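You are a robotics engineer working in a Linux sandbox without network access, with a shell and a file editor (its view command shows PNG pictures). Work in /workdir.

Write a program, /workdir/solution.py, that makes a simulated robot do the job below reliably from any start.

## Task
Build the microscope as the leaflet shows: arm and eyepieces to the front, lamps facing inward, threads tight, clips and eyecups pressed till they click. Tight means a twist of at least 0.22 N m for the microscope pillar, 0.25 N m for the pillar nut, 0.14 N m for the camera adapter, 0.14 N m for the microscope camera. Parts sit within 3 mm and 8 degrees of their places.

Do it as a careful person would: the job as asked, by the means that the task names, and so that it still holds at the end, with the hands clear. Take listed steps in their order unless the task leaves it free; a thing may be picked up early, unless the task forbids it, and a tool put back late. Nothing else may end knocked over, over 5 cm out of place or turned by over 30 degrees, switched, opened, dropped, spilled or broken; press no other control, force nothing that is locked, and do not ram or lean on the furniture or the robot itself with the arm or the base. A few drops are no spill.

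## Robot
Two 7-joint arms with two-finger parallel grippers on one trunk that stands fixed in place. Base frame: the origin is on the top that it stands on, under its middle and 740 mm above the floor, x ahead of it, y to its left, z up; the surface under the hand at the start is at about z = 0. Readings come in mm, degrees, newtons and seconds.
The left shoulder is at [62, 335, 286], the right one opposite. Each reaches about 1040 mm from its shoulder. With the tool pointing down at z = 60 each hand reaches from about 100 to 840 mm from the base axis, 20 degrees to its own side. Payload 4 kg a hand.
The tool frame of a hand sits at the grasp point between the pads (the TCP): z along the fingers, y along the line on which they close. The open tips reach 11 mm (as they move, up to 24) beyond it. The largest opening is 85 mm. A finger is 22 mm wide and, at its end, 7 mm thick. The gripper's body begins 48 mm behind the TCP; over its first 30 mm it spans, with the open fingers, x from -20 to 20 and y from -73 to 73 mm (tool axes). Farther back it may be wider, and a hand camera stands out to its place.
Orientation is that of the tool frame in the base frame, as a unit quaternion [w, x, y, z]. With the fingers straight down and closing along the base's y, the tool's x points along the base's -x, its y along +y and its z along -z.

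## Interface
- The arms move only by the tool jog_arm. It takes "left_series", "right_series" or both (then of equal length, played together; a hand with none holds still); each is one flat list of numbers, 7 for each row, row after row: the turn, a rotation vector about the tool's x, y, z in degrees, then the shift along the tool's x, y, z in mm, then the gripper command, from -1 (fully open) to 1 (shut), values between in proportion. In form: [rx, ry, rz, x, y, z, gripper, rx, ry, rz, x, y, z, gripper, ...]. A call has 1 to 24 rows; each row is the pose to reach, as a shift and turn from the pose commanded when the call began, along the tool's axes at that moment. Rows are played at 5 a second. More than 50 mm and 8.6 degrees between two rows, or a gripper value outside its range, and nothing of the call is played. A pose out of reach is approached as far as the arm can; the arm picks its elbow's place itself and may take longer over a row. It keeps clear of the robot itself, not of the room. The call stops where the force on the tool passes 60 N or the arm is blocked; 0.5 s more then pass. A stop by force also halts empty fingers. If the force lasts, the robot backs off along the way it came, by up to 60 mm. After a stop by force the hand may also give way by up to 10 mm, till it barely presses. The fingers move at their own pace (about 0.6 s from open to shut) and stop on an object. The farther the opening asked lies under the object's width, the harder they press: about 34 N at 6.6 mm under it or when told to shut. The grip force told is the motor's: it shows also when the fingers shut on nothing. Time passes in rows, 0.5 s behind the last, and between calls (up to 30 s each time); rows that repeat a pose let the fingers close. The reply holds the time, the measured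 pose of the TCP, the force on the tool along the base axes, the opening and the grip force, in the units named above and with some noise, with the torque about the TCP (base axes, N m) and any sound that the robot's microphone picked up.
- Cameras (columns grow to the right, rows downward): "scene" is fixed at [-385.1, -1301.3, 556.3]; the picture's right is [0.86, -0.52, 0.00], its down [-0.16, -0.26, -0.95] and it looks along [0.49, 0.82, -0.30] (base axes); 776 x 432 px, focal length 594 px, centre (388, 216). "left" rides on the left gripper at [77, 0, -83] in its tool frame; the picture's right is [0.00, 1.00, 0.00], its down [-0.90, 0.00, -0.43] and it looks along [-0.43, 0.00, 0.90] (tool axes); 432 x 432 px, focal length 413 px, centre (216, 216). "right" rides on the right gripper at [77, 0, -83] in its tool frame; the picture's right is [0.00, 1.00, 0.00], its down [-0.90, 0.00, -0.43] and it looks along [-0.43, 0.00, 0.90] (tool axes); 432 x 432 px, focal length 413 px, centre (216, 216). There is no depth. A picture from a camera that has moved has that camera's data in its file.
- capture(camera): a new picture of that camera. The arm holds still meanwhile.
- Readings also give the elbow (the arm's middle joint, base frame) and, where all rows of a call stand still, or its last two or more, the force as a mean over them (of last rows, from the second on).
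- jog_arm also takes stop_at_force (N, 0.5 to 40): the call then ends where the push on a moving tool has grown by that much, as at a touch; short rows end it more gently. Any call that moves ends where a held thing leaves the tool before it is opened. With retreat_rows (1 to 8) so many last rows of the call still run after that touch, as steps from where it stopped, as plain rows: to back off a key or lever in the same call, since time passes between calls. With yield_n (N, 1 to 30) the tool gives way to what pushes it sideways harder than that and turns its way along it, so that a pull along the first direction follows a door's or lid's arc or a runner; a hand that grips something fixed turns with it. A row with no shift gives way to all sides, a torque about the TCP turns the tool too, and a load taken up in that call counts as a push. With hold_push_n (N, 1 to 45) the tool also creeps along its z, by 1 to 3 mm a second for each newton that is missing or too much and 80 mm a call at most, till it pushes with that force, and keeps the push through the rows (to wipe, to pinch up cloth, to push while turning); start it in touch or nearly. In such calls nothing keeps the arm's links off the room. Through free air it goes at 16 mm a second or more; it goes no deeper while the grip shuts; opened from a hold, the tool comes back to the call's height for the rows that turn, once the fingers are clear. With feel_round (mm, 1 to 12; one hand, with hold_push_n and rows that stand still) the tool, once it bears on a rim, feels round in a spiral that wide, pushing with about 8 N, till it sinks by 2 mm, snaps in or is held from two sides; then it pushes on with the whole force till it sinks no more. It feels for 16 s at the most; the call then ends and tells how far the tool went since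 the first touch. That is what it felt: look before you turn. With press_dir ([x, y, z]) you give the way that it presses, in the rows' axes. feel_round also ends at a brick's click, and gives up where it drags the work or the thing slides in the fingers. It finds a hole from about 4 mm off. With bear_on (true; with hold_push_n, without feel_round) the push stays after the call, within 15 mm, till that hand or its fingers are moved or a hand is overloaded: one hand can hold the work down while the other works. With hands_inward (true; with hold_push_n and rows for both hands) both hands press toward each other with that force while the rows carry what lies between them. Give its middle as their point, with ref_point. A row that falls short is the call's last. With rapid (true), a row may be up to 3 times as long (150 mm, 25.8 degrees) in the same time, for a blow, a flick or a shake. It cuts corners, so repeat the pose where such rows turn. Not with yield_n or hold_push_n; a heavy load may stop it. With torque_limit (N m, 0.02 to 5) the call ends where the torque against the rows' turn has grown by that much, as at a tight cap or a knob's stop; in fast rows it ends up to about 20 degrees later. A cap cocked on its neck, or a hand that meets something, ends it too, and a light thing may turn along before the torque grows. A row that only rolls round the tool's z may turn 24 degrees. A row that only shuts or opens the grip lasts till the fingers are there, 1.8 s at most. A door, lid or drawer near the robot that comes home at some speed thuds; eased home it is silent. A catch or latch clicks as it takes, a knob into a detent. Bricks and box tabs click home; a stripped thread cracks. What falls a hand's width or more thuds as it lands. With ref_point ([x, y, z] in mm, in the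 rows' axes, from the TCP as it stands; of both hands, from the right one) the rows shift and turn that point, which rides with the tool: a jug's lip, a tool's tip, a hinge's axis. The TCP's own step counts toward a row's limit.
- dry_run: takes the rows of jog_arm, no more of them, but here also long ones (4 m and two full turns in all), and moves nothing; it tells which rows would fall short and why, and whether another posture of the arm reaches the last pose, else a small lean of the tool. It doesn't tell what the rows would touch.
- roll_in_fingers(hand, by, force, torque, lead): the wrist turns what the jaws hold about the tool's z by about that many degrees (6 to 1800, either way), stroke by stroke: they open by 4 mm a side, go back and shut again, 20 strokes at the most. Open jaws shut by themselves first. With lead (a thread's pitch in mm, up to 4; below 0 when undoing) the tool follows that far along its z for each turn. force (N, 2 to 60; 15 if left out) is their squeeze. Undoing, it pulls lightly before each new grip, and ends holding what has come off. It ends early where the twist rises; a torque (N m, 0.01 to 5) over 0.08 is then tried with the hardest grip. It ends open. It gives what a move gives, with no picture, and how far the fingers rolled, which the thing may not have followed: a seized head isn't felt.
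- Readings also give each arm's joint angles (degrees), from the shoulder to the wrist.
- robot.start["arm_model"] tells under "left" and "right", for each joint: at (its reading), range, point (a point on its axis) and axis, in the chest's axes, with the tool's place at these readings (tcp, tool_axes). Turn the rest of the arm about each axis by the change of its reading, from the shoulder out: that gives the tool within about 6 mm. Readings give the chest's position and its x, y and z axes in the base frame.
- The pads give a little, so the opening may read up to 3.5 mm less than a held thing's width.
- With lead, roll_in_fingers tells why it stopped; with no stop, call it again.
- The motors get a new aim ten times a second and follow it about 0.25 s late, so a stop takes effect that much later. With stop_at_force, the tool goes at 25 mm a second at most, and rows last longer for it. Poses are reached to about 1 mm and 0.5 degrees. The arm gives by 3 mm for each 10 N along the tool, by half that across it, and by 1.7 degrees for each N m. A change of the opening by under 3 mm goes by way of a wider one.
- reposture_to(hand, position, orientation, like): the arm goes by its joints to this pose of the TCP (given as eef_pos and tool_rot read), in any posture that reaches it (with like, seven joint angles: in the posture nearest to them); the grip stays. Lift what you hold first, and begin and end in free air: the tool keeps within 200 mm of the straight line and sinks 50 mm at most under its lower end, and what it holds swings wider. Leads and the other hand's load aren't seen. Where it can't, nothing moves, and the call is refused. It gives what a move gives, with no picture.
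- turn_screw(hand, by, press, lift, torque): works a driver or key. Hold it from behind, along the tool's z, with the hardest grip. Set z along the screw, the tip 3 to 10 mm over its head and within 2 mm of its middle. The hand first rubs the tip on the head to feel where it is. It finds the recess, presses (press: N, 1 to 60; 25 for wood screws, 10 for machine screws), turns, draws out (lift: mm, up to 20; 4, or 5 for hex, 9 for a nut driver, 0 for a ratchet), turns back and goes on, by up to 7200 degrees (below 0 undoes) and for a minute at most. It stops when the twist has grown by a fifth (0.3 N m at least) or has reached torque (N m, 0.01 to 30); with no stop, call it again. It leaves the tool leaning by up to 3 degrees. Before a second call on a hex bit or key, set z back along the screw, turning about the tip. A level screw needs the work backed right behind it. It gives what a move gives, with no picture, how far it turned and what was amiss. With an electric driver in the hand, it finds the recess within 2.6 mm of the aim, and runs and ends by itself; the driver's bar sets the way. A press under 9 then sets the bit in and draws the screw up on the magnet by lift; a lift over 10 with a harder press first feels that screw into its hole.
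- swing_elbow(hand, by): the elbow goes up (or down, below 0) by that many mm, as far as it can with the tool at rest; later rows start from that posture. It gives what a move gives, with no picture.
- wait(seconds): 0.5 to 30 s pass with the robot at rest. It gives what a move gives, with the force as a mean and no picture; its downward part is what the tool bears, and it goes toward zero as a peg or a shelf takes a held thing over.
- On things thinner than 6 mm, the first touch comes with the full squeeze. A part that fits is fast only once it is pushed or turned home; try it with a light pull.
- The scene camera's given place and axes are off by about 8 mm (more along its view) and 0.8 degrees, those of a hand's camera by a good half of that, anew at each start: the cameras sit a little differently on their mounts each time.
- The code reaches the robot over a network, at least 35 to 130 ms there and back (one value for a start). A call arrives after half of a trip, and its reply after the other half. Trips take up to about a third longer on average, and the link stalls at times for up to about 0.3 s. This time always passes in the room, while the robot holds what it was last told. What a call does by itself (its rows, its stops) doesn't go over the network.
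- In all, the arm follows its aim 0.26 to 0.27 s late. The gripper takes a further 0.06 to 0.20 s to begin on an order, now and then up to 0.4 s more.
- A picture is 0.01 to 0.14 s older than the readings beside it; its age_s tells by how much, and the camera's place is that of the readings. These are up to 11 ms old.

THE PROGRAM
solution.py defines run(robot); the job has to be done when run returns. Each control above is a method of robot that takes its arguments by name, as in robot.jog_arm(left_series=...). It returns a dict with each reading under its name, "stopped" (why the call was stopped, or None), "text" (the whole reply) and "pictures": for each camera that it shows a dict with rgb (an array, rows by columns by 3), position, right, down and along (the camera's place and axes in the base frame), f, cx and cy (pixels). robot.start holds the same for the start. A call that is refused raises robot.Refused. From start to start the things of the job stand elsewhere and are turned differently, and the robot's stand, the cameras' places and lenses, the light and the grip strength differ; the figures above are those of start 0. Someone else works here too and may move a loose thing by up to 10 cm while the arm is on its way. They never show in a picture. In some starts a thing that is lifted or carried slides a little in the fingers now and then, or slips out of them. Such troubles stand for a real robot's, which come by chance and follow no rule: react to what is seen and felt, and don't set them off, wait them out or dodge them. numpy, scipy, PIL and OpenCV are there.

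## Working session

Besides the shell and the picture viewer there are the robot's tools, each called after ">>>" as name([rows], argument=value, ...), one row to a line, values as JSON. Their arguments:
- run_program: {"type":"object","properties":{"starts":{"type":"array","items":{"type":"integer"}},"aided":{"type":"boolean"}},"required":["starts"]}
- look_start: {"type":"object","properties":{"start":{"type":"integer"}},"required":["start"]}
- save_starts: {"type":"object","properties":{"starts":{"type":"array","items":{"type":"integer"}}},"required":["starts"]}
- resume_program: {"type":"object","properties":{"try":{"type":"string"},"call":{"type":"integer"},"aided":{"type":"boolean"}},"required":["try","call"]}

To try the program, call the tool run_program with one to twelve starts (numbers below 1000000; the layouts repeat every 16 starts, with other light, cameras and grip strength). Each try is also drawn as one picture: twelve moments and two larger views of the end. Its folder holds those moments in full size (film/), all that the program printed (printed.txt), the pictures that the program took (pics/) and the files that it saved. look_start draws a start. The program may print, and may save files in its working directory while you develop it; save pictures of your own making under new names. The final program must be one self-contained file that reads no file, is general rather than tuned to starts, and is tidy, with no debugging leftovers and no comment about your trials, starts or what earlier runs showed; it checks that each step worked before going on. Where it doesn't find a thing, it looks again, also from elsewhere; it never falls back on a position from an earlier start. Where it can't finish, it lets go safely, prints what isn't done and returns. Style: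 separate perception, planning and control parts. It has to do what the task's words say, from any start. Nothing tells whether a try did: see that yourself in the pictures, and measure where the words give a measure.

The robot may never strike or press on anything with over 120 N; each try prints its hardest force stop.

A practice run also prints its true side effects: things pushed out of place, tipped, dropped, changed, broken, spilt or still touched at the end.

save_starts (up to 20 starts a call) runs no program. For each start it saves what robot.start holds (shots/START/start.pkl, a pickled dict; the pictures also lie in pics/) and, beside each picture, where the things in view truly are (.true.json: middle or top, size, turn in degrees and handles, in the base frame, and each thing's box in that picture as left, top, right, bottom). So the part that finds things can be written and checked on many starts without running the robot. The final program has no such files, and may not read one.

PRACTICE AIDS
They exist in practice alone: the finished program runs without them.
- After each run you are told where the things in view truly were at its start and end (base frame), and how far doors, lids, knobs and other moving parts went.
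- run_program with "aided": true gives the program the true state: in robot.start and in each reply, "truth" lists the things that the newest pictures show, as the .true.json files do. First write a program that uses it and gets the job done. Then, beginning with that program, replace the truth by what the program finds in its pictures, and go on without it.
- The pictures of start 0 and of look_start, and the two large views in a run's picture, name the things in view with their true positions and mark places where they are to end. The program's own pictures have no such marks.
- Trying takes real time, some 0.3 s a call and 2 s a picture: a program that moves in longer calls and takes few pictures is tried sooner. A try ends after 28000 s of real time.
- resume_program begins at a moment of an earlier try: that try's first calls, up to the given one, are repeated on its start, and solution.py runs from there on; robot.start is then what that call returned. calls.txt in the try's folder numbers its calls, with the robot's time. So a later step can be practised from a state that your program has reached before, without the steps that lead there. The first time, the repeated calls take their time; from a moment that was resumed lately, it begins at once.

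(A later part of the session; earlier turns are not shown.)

```bash
cd /workdir && cat src/60_control* src/62_crew*
```

```text
# ======================================================================
# Control
# ======================================================================

class Trouble(Exception):
    """Something didn't go as planned."""


def paced(poses, stride, swing):
    """Poses along a path, one for each row, that start and end gently."""
    costs = [max(distance / stride, angle / swing) for distance, angle in map(gap, poses, poses[1:])]
    marks = np.r_[0, np.cumsum(costs)] + 1e-9 * np.arange(len(poses))
    count = int(np.ceil(marks[-1] + (1.2 if marks[-1] > 1 else 0)))
    paces = np.minimum(np.minimum(np.arange(count), np.arange(count)[::-1]) * 0.6 + 0.4, 1)
    places = np.interp(np.cumsum(paces) / paces.sum() * marks[-1], marks, np.arange(len(poses)))
    return [between(poses[i], poses[i + 1], place - i) for place in places for i in [min(int(place), len(poses) - 2)]]


class Hand:
    """An arm with its gripper and its camera."""

    STIFFNESS = 6.7     # N for each mm across the tool

    def __init__(self, robot, readings, side):
        self.robot, self.readings, self.side = robot, readings, side
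        self.linkage = Linkage(robot.start, side)
        self.mount = inverse(self.pose) @ View(robot.start['pictures'][side], side).told
        self.mount_error = np.eye(4)
        self.command = -1.0
        self.heard = ''

    def read(self, name):
        return np.array(self.readings[f'{self.side}_{name}'], float)

    @property
    def pose(self):
        return make_pose(Rotation.from_quat(np.roll(self.read('tool_rot'), -1)).as_matrix(), self.read('eef_pos'))

    @property
    def width(self):
        return float(self.read('width'))

    @property
    def roll(self):
        return self.read('joint angles')[6] * self.linkage.signs[6]

    def call(self, control, **arguments):
        reply = getattr(self.robot, control)(**arguments)
        self.readings.update(reply)
        self.heard += str(reply.get('sound') or reply.get('heard') or '')
        return reply

    def series(self, moves):
        return {f'{self.side}_series': [float(value) for move in moves for value in (*np.roll(to_twist(move), 3), self.command)]}

    def play(self, poses, **options):
        """Plays a row for each pose; returns why the rows were stopped, or None."""
        origin = self.pose
        for first in range(0, len(poses), 23):
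            chunk = poses[first:first + 23]
            stopped = self.call('jog_arm', **self.series(inverse(origin) @ chunk), **options)['stopped']
            if stopped:
                return stopped
            origin = chunk[-1]
        return None

    def reaches(self, poses):
        """Whether the arm could go through some poses."""
        try:
            return 'fall short' not in self.robot.dry_run(**self.series(inverse(self.pose) @ poses))['text']
        except self.robot.Refused:
            return False

    def follow(self, poses, stride=46.0, **options):
        return self.play(paced(poses, stride, 8.0), **options)

    def glide(self, goal, stride=46.0, **options):
        return self.follow([self.pose, goal], stride, **options)

    def slide(self, vector, stride=46.0, **options):
        """Moves by a vector given in the base frame."""
        return self.glide(shift(*vector) @ self.pose, stride, **options)

    def twist(self, centre, degrees, pace, sink=0.0, **options):
        """Turns clockwise about the upright line through a point, and sinks meanwhile."""
        shares = np.linspace(0, 1, int(np.ceil(abs(degrees) / pace)) + 1)[1:]
        return self.play([shift(*centre[:2], -sink * share) @ turn('z', -degrees * share) @ shift(*-centre[:2]) @ self.pose
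                          for share in shares], **options)

    def press(self, direction, force):
        self.play([self.pose] * 4, hold_push_n=force, press_dir=(direction @ self.pose[:3, :3]).tolist())

    def rest(self):
        """Waits a moment, and returns the mean force on the tool."""
        self.call('wait', seconds=0.5)
        return self.read('mean force')

    def torque_about(self, centre):
        """The mean torque on the tool about the upright line through a point."""
        return np.mean([np.cross(self.pose[:3, 3] - centre, self.rest())[2] / 1000 + self.read('torque')[2] for _ in range(3)])

    def settle(self, goal, tolerance=0.4):
        """Trims the pose till it is at the goal."""
        self.rest()
        for _ in range(4):
            distance, angle = gap(self.pose, goal)
            if distance < tolerance and angle < 0.3:
                break
            self.glide(goal)

    def aim_fingers(self, width):
        """Sets the opening that the fingers take during the next move."""
        self.command = float(np.clip(1 - width / 42.5, -1, 1))

    def set_opening(self, width):
        self.aim_fingers(width)
        self.play([self.pose] * 2)
        for _ in range(4):
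            before = self.width
            self.rest()
            if abs(self.width - before) < 0.7:
                break

    def look(self, load=()):
        for _ in range(4):
            before = self.pose
            self.rest()
            if gap(before, self.pose)[0] < 0.5:
                break
        picture = self.robot.capture(camera=self.side)['pictures'][self.side]
        fingers = Body(Mesh([block(*box, DARK) for box in finger_boxes(self.width)]), self.pose)
        return View(picture, self.side, self.mount_error, [fingers, *load])

    def reposture(self, goal):
        rotation = np.roll(Rotation.from_matrix(goal[:3, :3]).as_quat(), 1)
        self.call('reposture_to', hand=self.side, position=goal[:3, 3].tolist(), orientation=rotation.tolist(),
                  like=(self.linkage.joints(goal) * self.linkage.signs).tolist())

    def raise_elbow(self):
        """Brings the elbow back up if it has swung aside."""
        joints = self.linkage.joints(self.pose)
        if joints is not None and np.linalg.norm(self.read('elbow') - self.linkage.elbow(joints)) > 60:
            self.call('swing_elbow', hand=self.side, by=300)


class Crew:
    """Both arms at the desk.  One moves and looks while the other waits out of its way."""

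    PARKS = {'left': (35, 330, 400, 0, 0, 0), 'right': (-80, 400, 380, 0, 0, 0)}

    def __init__(self, robot):
        readings, self.refusal = dict(robot.start), robot.Refused
        self.hands = {side: Hand(robot, readings, side) for side in self.PARKS}
        self.parks = {side: hand.linkage.pose(self.PARKS[side]) for side, hand in self.hands.items()}
        self.desk = Desk([hand.linkage.shoulder for hand in self.hands.values()])
        self.planner = Planner({side: hand.linkage for side, hand in self.hands.items()},
                               {side: hand.mount for side, hand in self.hands.items()})

    def other(self, hand):
        return self.hands['left' if hand.side == 'right' else 'right']

    def room(self, side, without=None, clutter=True):
        """What an arm must keep clear of."""
        other = self.other(self.hands[side])
        return Room([arm_cloud(other.linkage, self.parks[other.side]), self.desk.back_wall(),
                     self.desk.clutter[:None if clutter else 0], *(body.cloud for body in self.desk.things(without))])

    def rooms(self, without=None, clutter=True):
        return {side: self.room(side, without, clutter) for side in self.hands}

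    def route(self, hand, start, goal, load=(), without=None):
        boxes = np.vstack([hand_boxes(hand.width), *load])
        for clutter in (True, False):
            path = Router(hand.linkage, self.room(hand.side, without, clutter), boxes, start, goal).find()
            if path:
                return path
        raise Trouble('there is no clear way for the arm')

    def travel(self, hand, goal, load=()):
        """Takes a hand to a pose, over the things in between."""
        if goal is not self.parks[hand.side]:
            self.park(self.other(hand))
        for _ in range(2):
            stopped = hand.follow(self.route(hand, hand.pose, goal, load))
            if stopped:
                raise Trouble(f'the {hand.side} arm was stopped: {stopped}')
            hand.raise_elbow()
            distance, angle = gap(hand.pose, goal)
            if distance < 8 and angle < 4:
                return
            log('short', hand.side, distance, angle, hand.read('joint angles'), hand.readings['text'][-300:])  #DEV
        raise Trouble(f'the {hand.side} arm fell short of its goal')

    def park(self, hand):
        if gap(hand.pose, self.parks[hand.side])[0] > 20:
            self.travel(hand, self.parks[hand.side])

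    def get_ready(self):
        """Brings both arms to their waiting places with the elbows up, and notes how hard they grip."""
        for hand in self.hands.values():
            hand.slide((390 - hand.pose[2, 3]) * UP)
        forces = []
        for side in ('right', 'left'):
            hand = self.hands[side]
            try:
                hand.reposture(self.parks[side])
            except hand.robot.Refused:
                self.park(hand)
            hand.set_opening(0)
            forces.append(float(hand.read('finger_force')))
            hand.aim_fingers(85)
        self.planner.strength = min(forces)
        log('strength', forces)  #DEV

    def look_at(self, target, distance, slant, roll, sides=None):
        """A view of a target in a list, which is empty if no arm can take it."""
        target = np.array(target, float)
        options = [(*self.planner.viewpoint(side, self.room(side), target, distance, slant, roll), side)
                   for side in sides or self.hands]
        cost, pose, side = min(options, key=lambda option: option[0])
        if cost > 3:
            log('no viewpoint', target, distance, slant, roll, cost)  #DEV
            return []
        self.hands[side].aim_fingers(85)
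        try:
            self.travel(self.hands[side], pose)
        except Trouble as trouble:
            print(f'A look is left out: {trouble}.')
            return []
        return [self.hands[side].look()]

    def survey(self, offset=0):
        """Views of the whole desk, row by row, and of its front edge."""
        views = []
        for side, rows, edge in (('left', (290, 100, -90), [(50, -150)]),
                                 ('right', (-850, -660, -470, -280), [(50, 150), (0, -560)])):
            for number, y in enumerate(rows):
                way = 1 if number % 2 else -1
                for x, slant, roll in [(130, 22, -45), (330, 10, 0), (530, 0, 45)][::-way]:
                    views += self.look_at((x + offset / 3, y - offset, 0), 470, slant, roll * way, [side])
            for x, y in edge:
                views += self.look_at((x, y + offset / 3, 0), 470, 0, offset / 2, [side])
        return views

    def calibrate(self, views):
        errors = calibrate(views, {side: hand.mount_error for side, hand in self.hands.items()})
        for side, hand in self.hands.items():
            hand.mount_error = errors[side]
            log('mount', side, to_twist(errors[side]))  #DEV

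    def take_stock(self):
        """Finds the parts, and finds from close looks at the bare desk how the cameras sit."""
        views = self.survey()
        self.calibrate(views)
        self.desk.take_stock(views)
        log_parts(self.desk, views)  #DEV
        if self.desk.missing():
            views += self.survey(offset=80)
            self.calibrate(views)
            self.desk.take_stock(views)
            log_parts(self.desk, views)  #DEV
        for side in ('right', 'left'):
            for place in self.bare_places(side)[:4]:
                close = [view for roll in (-70, 0, 70) for view in self.look_at(place, 190, 25.5, roll, [side])]
                views += close
                if len(close) == 3:
                    break
        self.calibrate(views)

    def bare_places(self, side):
        """Free places of the desk, first those that an arm reaches with ease."""
        shoulder = self.hands[side].linkage.shoulder
        places = [np.r_[place, 0] for radius in (90, 60) for place in sorted(
            self.desk.free_places(radius), key=lambda place: abs(np.linalg.norm(place - shoulder[:2]) - 450))]
        room = self.room(side)
        return list(itertools.islice((place for place in places if all(
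            self.planner.viewpoint(side, room, place, 190, 25.5, roll)[0] < 1 for roll in (-70, 0, 70))), 4))

    def look_round(self, place, distance):
        """Views of a place from three sides."""
        target = np.r_[place[:2], 0]
        for slant in (20, 5, 35):
            views = [view for roll in (-70, 0, 70) for view in self.look_at(target, distance, slant, roll)]
            if len(views) > 1:
                break
        return views

    def find_missing(self):
        """Looks for the missing parts: round where they were last, then all over the desk."""
        desk = self.desk
        while desk.lost:
            place = desk.lost.pop()
            if desk.missing():
                views = self.look_round(place, 430)
                desk.review(views)
                desk.search_near(views, place, 220)
                log_parts(desk, views)  #DEV
        if desk.missing():
            views = self.survey(offset=40)
            desk.review(views)
            desk.take_stock(views)
            desk.lost.clear()
            log_parts(desk, views)  #DEV

    def inspect(self, part):
        """Takes a close look at a part that lies askew or was poorly seen, and finds it anew."""
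        views = self.look_round(part.middle, 260) or self.look_round(part.middle, 380)
        if len(views) > 1:
            self.desk.forget(part)
            self.desk.search_near(views, part.middle, 40 + part.mesh.radius)
            log_parts(self.desk, views, part.kind)  #DEV
            if self.desk.missing()[part.kind]:
                self.desk.mistakes.append(part)
                raise Trouble(f'the {part.kind} is not where it seemed to be')
            self.desk.lost.pop()
            part = [other for other in self.desk.parts if other.kind == part.kind][-1]
        return part
```

```bash
cd /workdir && cat src/64_fitter* src/70_job*
```

```text
@dataclass
class Hold:
    """A part in a hand: its pose in the tool frame, and that pose as the hand's camera saw it last."""
    hand: Hand
    part: Part
    grasp: Grasp
    load: np.ndarray
    seen: np.ndarray = None

    @property
    def body(self):
        return Body(self.part.mesh, self.hand.pose @ self.load)

    @property
    def firm(self):
        return abs(self.hand.width - self.grasp.grip.width) < 4.5

    def tool_for(self, pose):
        return pose @ inverse(self.load)

    def height_over(self, goal):
        return (inverse(goal) @ self.body.pose)[2, 3]


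class Fitter:
    """Takes parts, carries them and sets them in their places."""

    SLOW, BRISK = 1.2, 5.0      # mm for each row, where a touch is and isn't expected
    PROBES = [(0, 0), *(radius * np.array([np.cos(angle), np.sin(angle)])
                        for radius, count in ((1.1, 6), (2.2, 12)) for angle in np.arange(count) * 2 * np.pi / count)]

    def __init__(self, crew):
        self.crew, self.desk, self.planner = crew, crew.desk, crew.planner
        self.hold = None
        self.tare = np.zeros(3)

    def first_workable(self, transfers, part, target=None):
        """The first of some transfers for which there are routes that the arm can follow."""
        for transfer in transfers[:10]:
            hand, grasp = self.crew.hands[transfer.side], transfer.grasp.pose
            self.crew.park(self.crew.other(hand))
            tool = part.pose @ grasp
            try:
                poses = [*spaced(self.crew.route(hand, hand.pose, tool @ shift(z=-STAND_OFF)), 9), tool]
                if target:
                    way = self.crew.route(hand, shift(z=40) @ tool, shift(*target.way) @ transfer.goal @ grasp, without=part)
                    poses += [*spaced(way, 9), transfer.goal @ grasp]
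            except Trouble:
                continue
            if hand.reaches(poses):
                log('plan', part.kind, transfer.side, transfer.grasp.tilt, transfer.grasp.azimuth, 'cost', transfer.cost)  #DEV
                return transfer
            log('not reached', transfer.side, transfer.grasp.tilt, transfer.grasp.azimuth, hand.robot.last_text)  #DEV
        return None

    def plan(self, part, target, tilts):
        """A transfer of a part, and whether it goes straight to the target or to a place in between."""
        source = Station(part.pose, 40 * UP)
        for clutter in (True, False):
            rooms = self.crew.rooms(part, clutter)
            direct = self.planner.transfers(part.kind, source, target, rooms, tilts)
            transfer = self.first_workable([option for option in direct if option.cost < 6], part, target)
            if transfer:
                return transfer, True
            places = self.desk.places_between(part, target.pose)
            relays = self.planner.relays(part.kind, source, target, rooms, places, tilts)
            if direct and relays and direct[0].cost < relays[0].cost + 2:
                relays = []
            for transfers, station in ((relays, source), (direct, target)):
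                transfer = self.first_workable(transfers, part, station)
                if transfer:
                    return transfer, transfers is direct
        raise Trouble(f'no hand can bring the {part.kind} to its place')

    def fetch(self, kind, target, tilts):
        """Takes a loose part of a kind so that it can be brought to the target; returns the pose to give it."""
        for _ in range(3):
            part = min((part for part in self.desk.loose() if part.kind == kind), default=None,
                       key=lambda part: (part.lean > 8, np.linalg.norm(part.middle - target.pose[:3, 3])))
            if part is None:
                raise Trouble(f'the {kind} is not to be seen')
            if part.lean > 8 or part.quality < Desk.LIKELY:
                part = self.crew.inspect(part)
            transfer, direct = self.plan(part, target, tilts)
            self.take(part, transfer)
            if direct:
                return transfer.goal
            self.put_down(transfer.goal)
        raise Trouble(f'the {kind} could not be handed on')

    def take(self, part, transfer):
        """Looks at a part once more, grips it and lifts it."""
        hand, grasp, expected = self.crew.hands[transfer.side], transfer.grasp, part.pose
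        hand.aim_fingers(85)
        self.crew.travel(hand, part.pose @ grasp.pose @ shift(z=-STAND_OFF))
        view = hand.look()
        self.desk.review([view], part)
        log('seen', part.kind, to_twist(inverse(expected) @ part.pose), part.quality, keep=(part, view))  #DEV
        if self.desk.lost or gap(expected, part.pose)[0] > 5:
            raise Trouble('a part has been moved')
        self.grip(hand, part, grasp)
        self.desk.held = part
        self.check_hold(hand.look())
        if hand.slide(40 * UP, self.BRISK, stop_at_force=WEIGHTS[part.kind] + 7):
            raise Trouble(f'the {part.kind} did not come up freely')
        self.require_hold()

    def grip(self, hand, part, grasp):
        """Comes in from the stand-off, ready to stop at a touch, and shuts the fingers on a part."""
        tool = part.pose @ grasp.pose
        nearest = max(apply(inverse(grasp.pose), part.mesh.cloud)[:, 2].min(), -40)
        before = tool @ shift(z=nearest - 29)
        hand.aim_fingers(grasp.opening)
        hand.glide(before, 20)
        hand.settle(before, 0.8)
        self.hold = Hold(hand, part, grasp, inverse(grasp.pose))
        if hand.glide(tool, self.BRISK, stop_at_force=6) and gap(hand.pose, tool)[0] > 2.5:
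            raise Trouble(f'the fingers met something on the way to the {part.kind}')
        hand.settle(tool)
        hand.set_opening(0)
        log('grip', hand.width, hand.read('finger_force'), hand.read('mean force'), to_twist(inverse(tool) @ hand.pose))  #DEV
        if not self.hold.firm:
            raise Trouble(f'the fingers missed the {part.kind}')
        centred = to_twist(inverse(hand.pose) @ tool) * [1, 0, 1, 0, 1, 0]
        self.hold.load = from_twist(centred) @ inverse(grasp.pose)

    def require_hold(self):
        if not self.hold.firm:
            raise Trouble(f'the {self.hold.part.kind} has slipped out of the fingers')

    def check_hold(self, view):
        """Notes from a view of the hand whether the part has slid in the fingers."""
        self.require_hold()
        hold, tool = self.hold, self.hold.hand.pose
        pivot = tool @ shift(*apply(hold.load, hold.grasp.contact))
        body = Body(hold.part.mesh, tool @ (hold.load if hold.seen is None else hold.seen))
        spin = 4 if hold.part.kind in ('clip', 'head') else 0
        same = fit_pose(body, [view], [0.7, 0.4, 0.7, 0.4, 0.8, 0.4], pivot=pivot, search=False)
        if hold.seen is None:
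            hold.seen = inverse(tool) @ same.pose
            log('in hand', to_twist(inverse(pivot) @ same.pose @ inverse(body.pose) @ pivot), same.support, keep=(Body(body.mesh, same.pose), view))  #DEV
            return
        slid = fit_pose(body, [view], [4, 0.3, 4, 0.3, 6, spin], pivot=pivot)
        best = slid if slid.support > same.support + 0.06 else same
        change = best.pose @ inverse(body.pose)
        distance, angle = gap(pivot, change @ pivot)
        log('in hand', to_twist(inverse(pivot) @ change @ pivot), same.support, slid.support, keep=(Body(body.mesh, best.pose), view))  #DEV
        if distance > 1.2 or angle > 1.5:
            print(f'The {hold.part.kind} has slid in the fingers by {distance:.0f} mm and {angle:.0f} degrees.')
            hold.load, hold.seen = inverse(tool) @ change @ tool @ hold.load, inverse(tool) @ best.pose

    def carry(self, pose):
        """Brings the held part to a pose, and returns a view from there."""
        hold = self.hold
        self.crew.travel(hold.hand, hold.tool_for(pose), [load_box(hold.part.mesh, hold.load)])
        view = hold.hand.look()
        self.check_hold(view)
        view.own_parts.append(hold.body)
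        return view

    def hover(self, pose):
        """Brings the held part exactly to a pose nearby."""
        hand, tool = self.hold.hand, self.hold.tool_for(pose)
        if hand.glide(tool, 12):
            raise Trouble(f'the {self.hold.part.kind} was stopped on its way')
        hand.settle(tool)

    def lower(self, goal, height, stride):
        """Lowers the held part along the goal's axis to a height over it; returns whether it met something."""
        hold = self.hold
        met = hold.hand.slide(goal[:3, 2] * (height - hold.height_over(goal)), stride, stop_at_force=3.5)
        self.require_hold()
        log('  lower', height, bool(met), to_twist(inverse(goal) @ hold.body.pose), hold.hand.heard)  #DEV
        return bool(met)

    def give_way(self, goal):
        """Moves along with what pushes the held part sideways; returns whether there was such a push."""
        hand, axis = self.hold.hand, goal[:3, 2]
        force = hand.rest() - self.tare
        sideways = force - axis * (force @ axis)
        log('  force', force @ goal[:3, :3], 'at', to_twist(inverse(goal) @ self.hold.body.pose), hand.heard)  #DEV
        if np.linalg.norm(sideways) < 1.8:
            return False
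        hand.slide(sideways / hand.STIFFNESS + 0.2 * unit(sideways))
        return True

    def enter(self, goal, mouth, rest):
        """Feels for the opening at a height over the goal, till the held part is in it."""
        hold, margin, highest = self.hold, min(2.5, 0.55 * (mouth - rest)), -np.inf
        for offset in self.PROBES:
            self.hover(goal @ shift(*offset, mouth + 3))
            self.tare = hold.hand.rest()
            for _ in range(3):
                if not self.lower(goal, max(mouth - 5, rest - 2.5), self.SLOW):
                    return
                highest = max(highest, hold.height_over(goal))
                if hold.height_over(goal) < max(mouth, highest) - margin:
                    return
                hold.hand.press(-goal[:3, 2], 5)
                if not self.give_way(goal) and hold.height_over(goal) > max(mouth, highest) - margin:
                    break
            hold.hand.slide(goal[:3, 2] * (mouth + 3 - hold.height_over(goal)))
        raise Trouble(f'the {hold.part.kind} does not find its opening')

    def seat(self, goal, rest):
        """Lowers the held part down its guide till it bears at a height over the goal."""
        hold, jams = self.hold, 0
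        while jams < 8:
            self.give_way(goal)
            height = hold.height_over(goal)
            if height < rest - 6:
                break
            near_seat = height < rest + 6
            if self.lower(goal, *((min(height, rest) - 3, self.SLOW) if near_seat else (max(height - 45, rest + 4), self.BRISK))):
                hold.hand.press(-goal[:3, 2], 4 + jams)
                if not self.give_way(goal) and hold.height_over(goal) < rest + 2.5:
                    return
                jams += 1
        raise Trouble(f'the {hold.part.kind} does not come to its seat')

    def click(self, goal):
        """Presses the held part ever harder till it clicks."""
        hand = self.hold.hand
        for force in (6, 8, 10, 12, 15, 18):
            if 'snap' in hand.heard or 'click' in hand.heard:
                return
            hand.press(-goal[:3, 2], force)
            self.give_way(goal)
        raise Trouble(f'the {self.hold.part.kind} does not click')

    def let_go(self):
        """Eases off, opens the fingers and draws back; returns a view from there."""
        hand, opening = self.hold.hand, self.hold.grasp.opening
        push = (hand.rest() - self.tare) @ -hand.pose[:3, 2]
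        if push > 3:
            hand.glide(hand.pose @ shift(z=-0.3 * (push - 2)))
        hand.set_opening(max(opening, hand.width))
        self.hold = self.desk.held = None
        hand.glide(hand.pose @ shift(z=-STAND_OFF), 20)
        hand.set_opening(85)
        return hand.look()

    def put_down(self, pose):
        """Stands the held part on the desk."""
        hold = self.hold
        self.carry(shift(z=35) @ pose)
        self.hover(shift(z=5) @ pose)
        self.tare = hold.hand.rest()
        hold.hand.slide(-12 * UP, self.SLOW, stop_at_force=3)
        hold.part.pose = pose
        self.desk.review([self.let_go()], hold.part)

    def set_aside(self):
        """Draws the held part out of where it is, and stands it on a free place."""
        hold = self.hold
        self.let_go()

    def regrip(self, centre, height, back):
        """Opens the fingers, turns back about a thread and grips again at a height."""
        hand, grasp = self.hold.hand, self.hold.grasp
        hand.slide(0.3 * max(hand.read('ft_force')[2] - self.tare[2], 0) * UP)
        hand.set_opening(85 if SYMMETRY[self.hold.part.kind] else grasp.opening)
        hand.twist(centre, -back, 12)
        hand.settle(make_pose(hand.pose[:3, :3], [*centre[:2], height]))
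        hand.set_opening(0)
        self.require_hold()

    def tighten(self, centre, torque, push=0):
        """Turns on slowly till the twist has reached a torque or grows no more; returns the twist reached."""
        hand = self.hold.hand
        stopped = hand.twist(centre, 21, 1.5, torque_limit=torque, **({'hold_push_n': push} if push else {}))
        reached = hand.torque_about(centre)
        log('  tighten', bool(stopped), reached, hand.read('mean force'), hand.pose[:3, 3] - centre, hand.heard)  #DEV
        return torque if stopped else reached

    def screw(self, thread):
        """Runs the held part down its thread and tightens it; returns the twist reached."""
        hand = self.hold.hand
        centre, top, turned = self.hold.body.pose[:3, 3], hand.pose[2, 3], 0.0
        while turned < 360 * (thread.start / thread.pitch + 2):
            before = hand.pose
            stopped = hand.twist(centre, max(90 - hand.roll, 8), 8, torque_limit=0.1, hold_push_n=thread.push)
            turned += wrap(heading(before[:3, 0]) - heading(hand.pose[:3, 0]) - 90) + 90
            log('  stroke', round(turned), bool(stopped), hand.pose[2, 3] - top, hand.read('ft_force'), hand.read('torque'), hand.pose[:2, 3] - centre[:2], hand.heard)  #DEV
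            height = top - min(turned / 360 * thread.pitch, thread.start)
            centre[:2] += 0.5 * (hand.read('ft_force') - self.tare)[:2] / hand.STIFFNESS
            self.regrip(centre, height, 90 * round((hand.roll + (0 if stopped else 90)) / 90))
            centre[:2] += 0.5 * (hand.read('mean force') - self.tare)[:2] / hand.STIFFNESS
            if stopped:
                reached = self.tighten(centre, thread.wanted, thread.last_push)
                if reached > 0.09:
                    return reached
                turned += 21
        raise Trouble(f'the {self.hold.part.kind} does not get tight')


def spaced(poses, count):
    return [poses[i] for i in np.unique(np.linspace(0, len(poses) - 1, count).astype(int))]


# ======================================================================
# The job
# ======================================================================

class Job:
    """Follows the leaflet."""

    ATTEMPTS = 8
    PILLAR_TWIST, PILLAR_GIVE = 0.5, 12.0       # N m that the pillar is to end with; degrees for each N m

    def __init__(self, robot):
        self.crew = Crew(robot)
        self.desk, self.planner, self.fitter = self.crew.desk, self.crew.planner, Fitter(self.crew)
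        self.twists = {}

    def tasks(self):
        """The name of each thing to do, and how to do it."""
        for step in STEPS:
            yield f'fit the {step.name}', partial(self.build, step)
            if step.name == 'pillar':
                yield 'tighten the pillar', self.tighten_pillar
            if step.name == 'pillar nut':
                yield 'turn the arm to the front', self.square_arm
        yield 'tighten the pillar nut again', self.tighten_nut
        yield 'turn the head to the front', self.square_head

    def run(self):
        tasks = list(self.tasks())
        try:
            if not resume(self, tasks):  #DEV
              self.crew.get_ready(); self.crew.take_stock()  #DEV
            #PROD self.crew.get_ready()
            #PROD self.crew.take_stock()
            while tasks:
                checkpoint(self, tasks)  #DEV
                self.insist(*tasks[0])
                tasks.pop(0)
        except (Trouble, self.crew.refusal) as trouble:
            print(f'Giving up: {trouble}. Not done: {", ".join(name for name, _ in tasks)}.')
        self.clear_away()
        if not tasks:
            print('The microscope is built.')

    def insist(self, name, task):
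        for attempt in range(self.ATTEMPTS):
            try:
                if attempt:
                    self.free_hand()
                if attempt or self.desk.lost:
                    self.crew.find_missing()
                return task()
            except (Trouble, self.crew.refusal) as trouble:
                print(f'Trying to {name}: {trouble}.')
                log('TROUBLE', trouble); fail_fast(self)  #DEV
        raise Trouble(f'could not {name}')

    def clear_away(self):
        for action in (self.free_hand, *(partial(self.crew.park, hand) for hand in self.crew.hands.values())):
            try:
                action()
            except (Trouble, self.crew.refusal) as trouble:
                print(f'Clearing away: {trouble}.')

    def free_hand(self):
        """Ends a hold that a trouble has left: notes a part that has fallen, sets down one that is carried."""
        fitter, hold = self.fitter, self.fitter.hold
        if hold is None:
            return
        hold.hand.rest()
        if self.desk.held is None:
            fitter.let_go()
        elif not hold.firm:
            hold.part.pose = hold.body.pose
            self.desk.forget(hold.part)
            fitter.hold = self.desk.held = None
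            hold.hand.glide(hold.hand.pose @ shift(z=-40), 20)
        else:
            fitter.set_aside()

    def seat_of(self, step):
        """Where a part is to go.  The arm is set a little short, by as much as the pillar will still turn."""
        short = self.PILLAR_GIVE * max(self.PILLAR_TWIST - self.twists['pillar'], 0) if step.kind == 'arm' else 0
        return self.desk.built[step.onto].pose @ turn('z', short) @ step.seat

    def build(self, step):
        fitter, thread = self.fitter, step.thread
        seat = self.seat_of(step)
        goal = fitter.fetch(step.kind, Station(seat, seat[:3, 2] * (step.depth + 15)), (0,) if thread else TILTS)
        spin = inverse(seat) @ goal
        views = [fitter.carry(goal @ shift(z=step.depth + height)) for height in (65, 30)]
        self.locate(step.onto, views)
        goal, mouth, rest = self.seat_of(step) @ spin, step.depth - step.lead, thread.start if thread else 0
        fitter.hold.hand.heard = ''
        fitter.hover(goal @ shift(z=step.depth + 3))
        if step.lead and fitter.lower(goal, mouth + 3, fitter.BRISK):
            raise Trouble(f'the {step.kind} met something above its place')
        fitter.enter(goal, mouth, rest)
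        fitter.seat(goal, rest)
        if step.click:
            fitter.click(goal)
        if thread:
            self.twists[step.name] = fitter.screw(thread)
        part = fitter.hold.part
        part.pose = self.seat_of(step)
        self.desk.built[step.name] = part
        self.verify(step, fitter.let_go())

    def locate(self, name, views):
        """Corrects the place of a built part from views, by way of the nearest part that shows it well."""
        desk, onto = self.desk, {step.name: step.onto for step in STEPS}
        while desk.built[name].kind not in ('base', 'pillar', 'arm', 'zoom', 'head'):
            name = onto[name]
        for name in ('base', name) if name == 'pillar' else (name,):
            part = desk.built[name]
            spread = [1.5, 1.5, 0, 0, 0, {'base': 1, 'arm': 2, 'head': 6}.get(part.kind, 0)]
            fit = fit_pose(part, views, spread, [other for other in desk.built.values() if other is not part], part.pose)
            log('locate', name, to_twist(inverse(part.pose) @ fit.pose), fit.support, round(fit.length), keep=(Body(part.mesh, fit.pose), *views))  #DEV
            if fit.support > 0.3 and fit.length > 150:
                desk.move_built(name, fit.pose)

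    def verify(self, step, view):
        """Checks in a view that a part has stayed in its seat."""
        part = self.desk.built[step.name]
        others = [other for other in self.desk.built.values() if other is not part]
        fit = fit_pose(part, [view], [1, 1, 2, 0.5, 0.5, 3 * bool(SYMMETRY[part.kind])], others, part.pose)
        log('after', to_twist(inverse(part.pose) @ fit.pose), fit.support, round(fit.length), keep=(Body(part.mesh, fit.pose), view))  #DEV

    def hold_built(self, name, grip, tilts):
        """Takes hold of a built part, after a look at it; returns whether a hand could."""
        part = self.desk.built[name]
        for clutter in (True, False):
            options = self.planner.holds(part.kind, part.pose, grip, tilts, self.crew.rooms(part, clutter))
            choice = self.fitter.first_workable(options, part)
            if choice:
                hand = self.crew.hands[choice.side]
                hand.aim_fingers(85)
                self.crew.travel(hand, part.pose @ choice.grasp.pose @ shift(z=-STAND_OFF))
                self.locate(name if part.kind != 'nut' else 'pillar', [hand.look()])
                self.fitter.tare = hand.rest()
                self.fitter.grip(hand, part, choice.grasp)
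                return True
        return False

    def tighten_pillar(self):
        """Tightens the pillar by its wide foot, where the fingers have more leverage than on its shaft."""
        if self.hold_built('pillar', PILLAR_FOOT, (45, -45, 55, -55, 70, -70)):
            centre = self.desk.built['pillar'].pose[:3, 3]
            self.fitter.give_way(np.eye(4))
            self.twists['pillar'] = max(self.twists['pillar'], self.fitter.tighten(centre, 0.4))
            self.fitter.let_go()

    def tighten_nut(self):
        if self.hold_built('pillar nut', GRIPS['nut'][0], (0, 15, -15, 25, -25)):
            self.fitter.give_way(np.eye(4))
            self.fitter.tighten(self.desk.built['pillar nut'].pose[:3, 3], 0.35)
            self.fitter.let_go()

    def skew_of(self, name):
        """How far a built part is turned from the base's front, counterclockwise."""
        return wrap(heading(self.desk.built[name].pose[:3, 0]) - heading(self.desk.built['base'].pose[:3, 0]))

    def measure_skew(self, name):
        views = [view for roll in (-50, 50) for view in self.crew.look_at(self.desk.built[name].middle, 330, 12, roll)]
        for part in ('base', 'focus arm', name):
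            self.locate(part, views)
        log('skew', name, self.skew_of(name))  #DEV
        return self.skew_of(name)

    def square_arm(self):
        skew = self.measure_skew('focus arm')
        if abs(skew) > 0.8 and self.hold_built('focus arm', GRIPS['arm'][0], (0, 15, -15)):
            hand, centre = self.fitter.hold.hand, self.desk.built['pillar'].pose[:3, 3]
            for _ in range(6):
                hand.twist(centre, np.clip(skew, -1, 1), 0.5)
                log('  lever', hand.torque_about(centre), hand.read('mean force'), hand.heard)  #DEV
                skew -= np.clip(skew, -1, 1)
            self.fitter.let_go()
            self.measure_skew('focus arm')

    def square_head(self):
        skew = self.measure_skew('viewing head')


def run(robot):
    robot = Watched(robot)  #DEV
    Job(robot).run()
```

```bash
cd /workdir && cat mk.py overlay.py dev.py t5.py; ls; ls runs tmp | head -100
```

```text
"""mk.py [final] [resume=path] [stop=text] [fails=n] [extra.py]"""
import sys,glob,re
opt=dict(a.split('=',1) for a in sys.argv[1:] if '=' in a)
src=''.join(open(f).read() for f in sorted(glob.glob('/workdir/src/*.py')))
if 'final' in sys.argv:
    src=''.join(l.replace('#PROD ','') for l in src.splitlines(True) if not l.rstrip().endswith('#DEV'))
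else:
    src+=f"\nRESUME={opt.get('resume')!r}; STOP_AT={opt.get('stop')!r}; MAX_FAILS={opt.get('fails',99)}\n"+open('/workdir/overlay.py').read()
    src+=''.join(open(a).read() for a in sys.argv[1:] if a.endswith('.py'))
compile(src,'solution.py','exec'); open('/workdir/solution.py','w').write(src); print(len(src.splitlines()),'lines')
import pickle as _pk, os as _os, time as _time
np.set_printoptions(precision=2,suppress=True,linewidth=200)
class Watched:
    me=None
    def __init__(s,r): s.r=r; s.n=0; s.start=r.start; s.Refused=r.Refused; s.t=r.start.get('time',0); s.last_text=''; Watched.me=s; s.kept=0; s.t0=_time.time()
    def __getattr__(s,k):
        f=getattr(s.r,k)
        def g(**a):
            s.n+=1; r=f(**a); s.t=r.get('time',s.t); s.last_text=r['text'][-260:]
            if r.get('stopped') and not any(o in a for o in('stop_at_force','torque_limit')): _out('  STOPPED',k,r['stopped'])
            snd=r.get('sound') or r.get('heard')
            if snd: _out('  SOUND',snd)
            return r
        return g
def _fmt(a): return '%.2f'%a if isinstance(a,(float,np.floating)) else str(a)
def _out(*a):
    w=Watched.me
    with open('log.txt','a') as f: f.write('%4d %6.0f '%(w.n,w.t)+' '.join(map(_fmt,a))+'\n')
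def _draw(body,v,size=300):
    o=Outline(body,v)
    if not len(o.index): return np.zeros((size,size,3),np.uint8)
    c=(o.pixels.min(0)+o.pixels.max(0))/2; r=np.ptp(o.pixels,axis=0).max()/2+14; k=size/2/r
    im=cv2.warpAffine(v.rgb[...,::-1].copy(),np.array([[k,0,size/2-k*c[0]],[0,k,size/2-k*c[1]]]),(size,size),flags=cv2.INTER_CUBIC)
    im=(255*(im/255)**.75).astype(np.uint8)
    for p,ff in zip((o.pixels-c)*k+size/2,o.nearest(np.zeros(len(o.index)),1.0)[1]): cv2.circle(im,(int(p[0]*16),int(p[1]*16)),11,(0,255,0) if ff>.3 else (0,0,255),-1,cv2.LINE_AA,4)
    return im
def _kind(mesh): return next((k for k,m in MESHES.items() if m is mesh),None)
def _pack(v):
    own=[(_kind(b.mesh),b.pose,None if _kind(b.mesh) else 2*float(np.abs(b.mesh.quads[:12,:,1]).min())) for b in v.own_parts]
    return dict(jpg=cv2.imencode('.png',v.rgb)[1],told=v.told,pose=v.pose,f=v.focal,side=v.camera,own=own)
def log(*a,keep=None):
    w=Watched.me
    if keep:
        name='k%04d_%d'%(w.n,w.kept); w.kept+=1; a=(*a,name); _os.makedirs('keep',exist_ok=True)
        cv2.imwrite(f'keep/{name}.jpg',np.hstack([_draw(keep[0],v) for v in keep[1:]]))
        _pk.dump(dict(kind=_kind(keep[0].mesh),pose=keep[0].pose,views=[_pack(v) for v in keep[1:]],built=[(n,p.kind,p.pose) for n,p in w.job.desk.built.items()]),open(f'keep/{name}.pkl','wb'))
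    _out(*a)
def log_parts(desk,views,kind=None):
    w=Watched.me; _os.makedirs('keep',exist_ok=True)
    _pk.dump(dict(views=[_pack(v) for v in views],parts=[(p.kind,p.pose,p.quality) for p in desk.parts],racks=[(r.mesh is LAMP_RACK,r.pose) for r in desk.racks]),open('keep/s%04d.pkl'%w.n,'wb'))
    _out('parts; missing',list(desk.missing()),'racks',len(desk.racks),'cpu %.0f'%_time.process_time(),' | '.join('%s %d,%d,%.0f L%d q%.2f'%(p.kind,*p.pose[:3,3],p.lean,p.quality) for p in desk.loose() if kind in(None,p.kind)))
def checkpoint(job,tasks):
    w=Watched.me; d=job.desk; _out('=====',tasks[0][0],'real %.0f cpu %.0f'%(_time.time()-w.t0,_time.process_time())); _os.makedirs('state',exist_ok=True)
    _pk.dump(dict(n=w.n,left=[t[0] for t in tasks],parts=[(p.kind,p.pose,p.quality) for p in d.parts],built={k:d.parts.index(p) for k,p in d.built.items()},racks=[(r.mesh is LAMP_RACK,r.pose) for r in d.racks],
      clutter=d.clutter,covered=d.covered,twists=job.twists,strength=job.planner.strength,hands={k:(h.command,h.mount_error,h.mount) for k,h in job.crew.hands.items()},
      rd={k:v for k,v in job.crew.hands['left'].readings.items() if k not in('pictures','truth')}),open('state/%04d.pkl'%w.n,'wb'))
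    if STOP_AT and STOP_AT in tasks[0][0]: raise Trouble('dev stop')
_State=_pk.load(open(RESUME,'rb')) if RESUME else None
if _State:
    _Hand_init=Hand.__init__
    def _init(s,robot,readings,side):
        for k,v in _State['rd'].items(): readings.setdefault(k,v)
        robot.start=dict(robot.start,arm_model=_State['rd']['arm_model'],**{'chest position':_State['rd']['chest position']})
        s.robot,s.readings,s.side,s.heard=robot,readings,side,''; s.linkage=Linkage(robot.start,side); s.command,s.mount_error,s.mount=_State['hands'][side]
    Hand.__init__=_init
def resume(job,tasks):
    w=Watched.me; w.job=job; S=_State
    if not S: return False
    d=job.desk; w.n=S['n']; d.parts=[Part(MESHES[k],p,k,q) for k,p,q in S['parts']]; d.built={k:d.parts[i] for k,i in S['built'].items()}
    d.racks=[Body(LAMP_RACK if a else DISC_RACK,p) for a,p in S['racks']]; d.clutter,d.covered=S['clutter'],S['covered']; job.twists=S['twists']; job.planner.strength=S['strength']
    while tasks[0][0]!=S['left'][0]: tasks.pop(0)
    return True
def fail_fast(job):
    w=Watched.me; w.fails=w.__dict__.get('fails',0)+1
    if w.fails>MAX_FAILS: job.free_hand=job.clear_away=lambda:None; raise Trouble('dev: too many troubles')
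_print=print
def print(*a):
    _print(*a); _out('PRINT',*a)
exec(open('/workdir/lib.py').read())
import json,os
RUNS=sorted([os.path.basename(p) for p in glob.glob('/workdir/runs/02[78]_start*')],key=lambda r:int(r.split('start')[1])%16)
def load_survey(run):
    d=pickle.load(open(f'/workdir/runs/{run}/survey.pkl','rb')); out=[]
    for q in d['views']:
        T=q['told']; v=View(dict(rgb=q['rgb'],position=T[:3,3],right=T[:3,0],down=T[:3,1],along=T[:3,2],f=q["f"],cx=216,cy=216),q["side"])
        v.own_parts=[Body(Mesh([block(*b,DARK) for b in finger_boxes(q['width'])]),q['hand'])]; v.side=q['side']; v.d=q; out.append(v)
    return out,d['start']
NAMES={'microscope base':'base','stage disc':'disc','stage clip':'clip','side lamp':'lamp','microscope pillar':'pillar','riser sleeve':'sleeve','focus arm':'arm','pillar collar':'collar','pillar nut':'nut','zoom body':'zoom','viewing head':'head','relay lens':'relay','camera adapter':'adapter','microscope camera':'camera','eyepiece':'eyepiece','eyecup':'eyecup'}
def truth(n):
    out=[]
    for f in glob.glob(f'/workdir/shots/{n%16}/pics/*.true.json'):
        T=json.load(open(f)); T=T['things'] if isinstance(T,dict) else T
        for t in T:
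            e=(NAMES.get(t['name'],t['name']),tuple(t['centre']))
            if e not in out: out.append(e)
    return out
def calibrated(n):
    r=RUNS[n]; V,s=load_survey(r); f=f'/workdir/tmp/cal_{r}.pkl'
    if not os.path.exists(f): calibrate(V,{'left':np.eye(4),'right':np.eye(4)}); pickle.dump([v.pose for v in V],open(f,'wb'))
    for v,p in zip(V,pickle.load(open(f,'rb'))): v.pose=p
    return V,s
def fixtures(s): return [Body(PEDESTAL,shift(*Linkage(s,k).shoulder[:2])) for k in('left','right')]+[Body(MAST,np.eye(4))]
def ortho(v,c,r=70,z=0,size=260):
    g=np.linspace(r,-r,size); X,Y=np.meshgrid(g,g,indexing='ij')
    px=v.project(np.stack([X+c[0],Y+c[1],0*X+z],-1))[0].astype(np.float32)
    return (255*(cv2.remap(v.rgb[...,::-1].copy(),px[...,0],px[...,1],cv2.INTER_CUBIC)/255)**.8).astype(np.uint8)
def unpack(q):
    T=q['told']; v=View(dict(rgb=cv2.imdecode(q['jpg'],1),position=T[:3,3],right=T[:3,0],down=T[:3,1],along=T[:3,2],f=q['f'],cx=216,cy=216),q['side']); v.pose=q['pose']
    v.own_parts=[Body(MESHES[k] if k else Mesh([block(*b,DARK) for b in finger_boxes(w)]),p) for k,p,w in q['own']]
    return v
def kept(run,name):
    d=pickle.load(open(glob.glob(f'/workdir/runs/{run}/keep/{name}*.pkl')[0],'rb'))
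    return Body(MESHES[d['kind']],d['pose']),[unpack(q) for q in d['views']],{n:Part(MESHES[k],p,k) for n,k,p in d['built']}
def scene(run,name):
    d=pickle.load(open(f'/workdir/runs/{run}/keep/{name}.pkl','rb'))
    return [unpack(q) for q in d['views']],[Part(MESHES[k],p,k,q) for k,p,q in d['parts']],[Body(LAMP_RACK if a else DISC_RACK,p) for a,p in d['racks']]
exec(open('/workdir/dev.py').read())
def log(*a,**k): pass
class R:
    Refused=KeyError
for n in map(int,sys.argv[1:]):
    r=R(); r.start=pickle.load(open(f'/workdir/runs/{RUNS[n]}/survey.pkl','rb'))['start']; job=Job(r); D=job.desk; C=job.crew; job.twists['pillar']=.3
    d=pickle.load(open(f'tmp/desk_{n}.pkl','rb')); D.parts=[Part(MESHES[k],p,k,q) for k,p,q in d['parts']]; D.racks=[Body(LAMP_RACK if a else DISC_RACK,p) for a,p in d['racks']]
    D.clutter,D.covered=d['clutter'],d['covered']; D.built['base']=next(p for p in D.parts if p.kind=='base')
    for k,h in C.hands.items():
        h.readings[k+'_eef_pos']=C.parks[k][:3,3]; h.readings[k+'_tool_rot']=np.roll(Rotation.from_matrix(C.parks[k][:3,:3]).as_quat(),1); h.reaches=lambda p:True
    out=[]; t=time.time(); cl=[]
    rooms=C.rooms
    def rooms2(w=None,clutter=True):
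        if not clutter: cl.append(1)
        return rooms(w,clutter)
    C.rooms=rooms2
    for st in STEPS:
        seat=job.seat_of(st); tg=Station(seat,seat[:3,2]*(st.depth+15))
        c=[p for p in D.loose() if p.kind==st.kind]
        if not c: part=Part(MESHES[st.kind],seat,st.kind); D.parts.append(part); out.append(st.kind+':MISSING')
        else:
            part=min(c,key=lambda p:(p.lean>8,np.linalg.norm(p.middle-seat[:3,3]))); o=st.kind[:4]+('*' if part.lean>8 else '')
            try:
                for i in range(3):
                    cl.clear(); tr,direct=job.fitter.plan(part,tg,(0,) if st.thread else TILTS); o+=' %s%d/%.1f'%(tr.side[0].upper(),tr.grasp.tilt,tr.cost)+('!C' if cl else '')
                    if direct: break
                    part.pose=tr.goal
            except Trouble as e: o+=' FAIL'
            out.append(o)
        part.pose=seat; D.built[st.name]=part
        if st.name=='pillar':
            h=C.planner.holds('pillar',seat,PILLAR_FOOT,(45,-45,55,-55,70,-70),C.rooms(part)); out.append('foot %s%d/%.1f'%(h[0].side[0].upper(),h[0].grasp.tilt,h[0].cost) if h else 'foot NONE')
    print(n,'%.0fs'%(time.time()-t),D.built['base'].pose[:2,3].round(),', '.join(out),flush=True)
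cal.py
crop.py
d2.py
dev.py
devlib.py
dims.py
e1.py
e2.py
lib.py
lst.py
meas.py
mk.py
mk.sh
mont.py
overlay.py
pics
pm.py
runs
s1.py
shots
solution.py
src
start0
sv.py
t1.py
t2.py
t3.py
t4.py
t5.py
tmp
x0.py
x1.py
x2.py
runs:
002_start1
003_start1
004_start1
005_start2
006_start2
007_start2
008_start2
009_start2
010_start2
011_start2
012_start2
013_start2
014_start2
015_start2
016_start2
017_start2
018_start2
019_start2
020_start2
021_start2
022_start2
023_start2
024_start2
025_start2
026_start2
027_start16
027_start21
027_start25
027_start29
028_start17
028_start18
028_start19
028_start20
028_start22
028_start23
028_start24
028_start26
028_start27
028_start28
028_start30
028_start31
029_start18
029_start19
029_start22
029_start31

tmp:
a.png
b.png
cal_027_start16.pkl
cal_027_start21.pkl
cal_027_start25.pkl
cal_027_start29.pkl
cal_028_start17.pkl
cal_028_start18.pkl
cal_028_start19.pkl
cal_028_start20.pkl
cal_028_start22.pkl
cal_028_start23.pkl
cal_028_start24.pkl
cal_028_start26.pkl
cal_028_start27.pkl
cal_028_start28.pkl
cal_028_start30.pkl
cal_028_start31.pkl
desk_0.pkl
desk_1.pkl
desk_10.pkl
desk_11.pkl
desk_12.pkl
desk_13.pkl
desk_14.pkl
desk_15.pkl
desk_2.pkl
desk_3.pkl
desk_4.pkl
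desk_5.pkl
desk_6.pkl
desk_7.pkl
desk_8.pkl
desk_9.pkl
leaf0.png
leaf1.png
leaf2.png
o.txt
o1
o2
parts_0.pkl
parts_1.pkl
parts_10.pkl
parts_11.pkl
parts_12.pkl
parts_13.pkl
parts_14.pkl
parts_15.pkl
parts_2.pkl
parts_3.pkl
parts_4.pkl
parts_5.pkl
```

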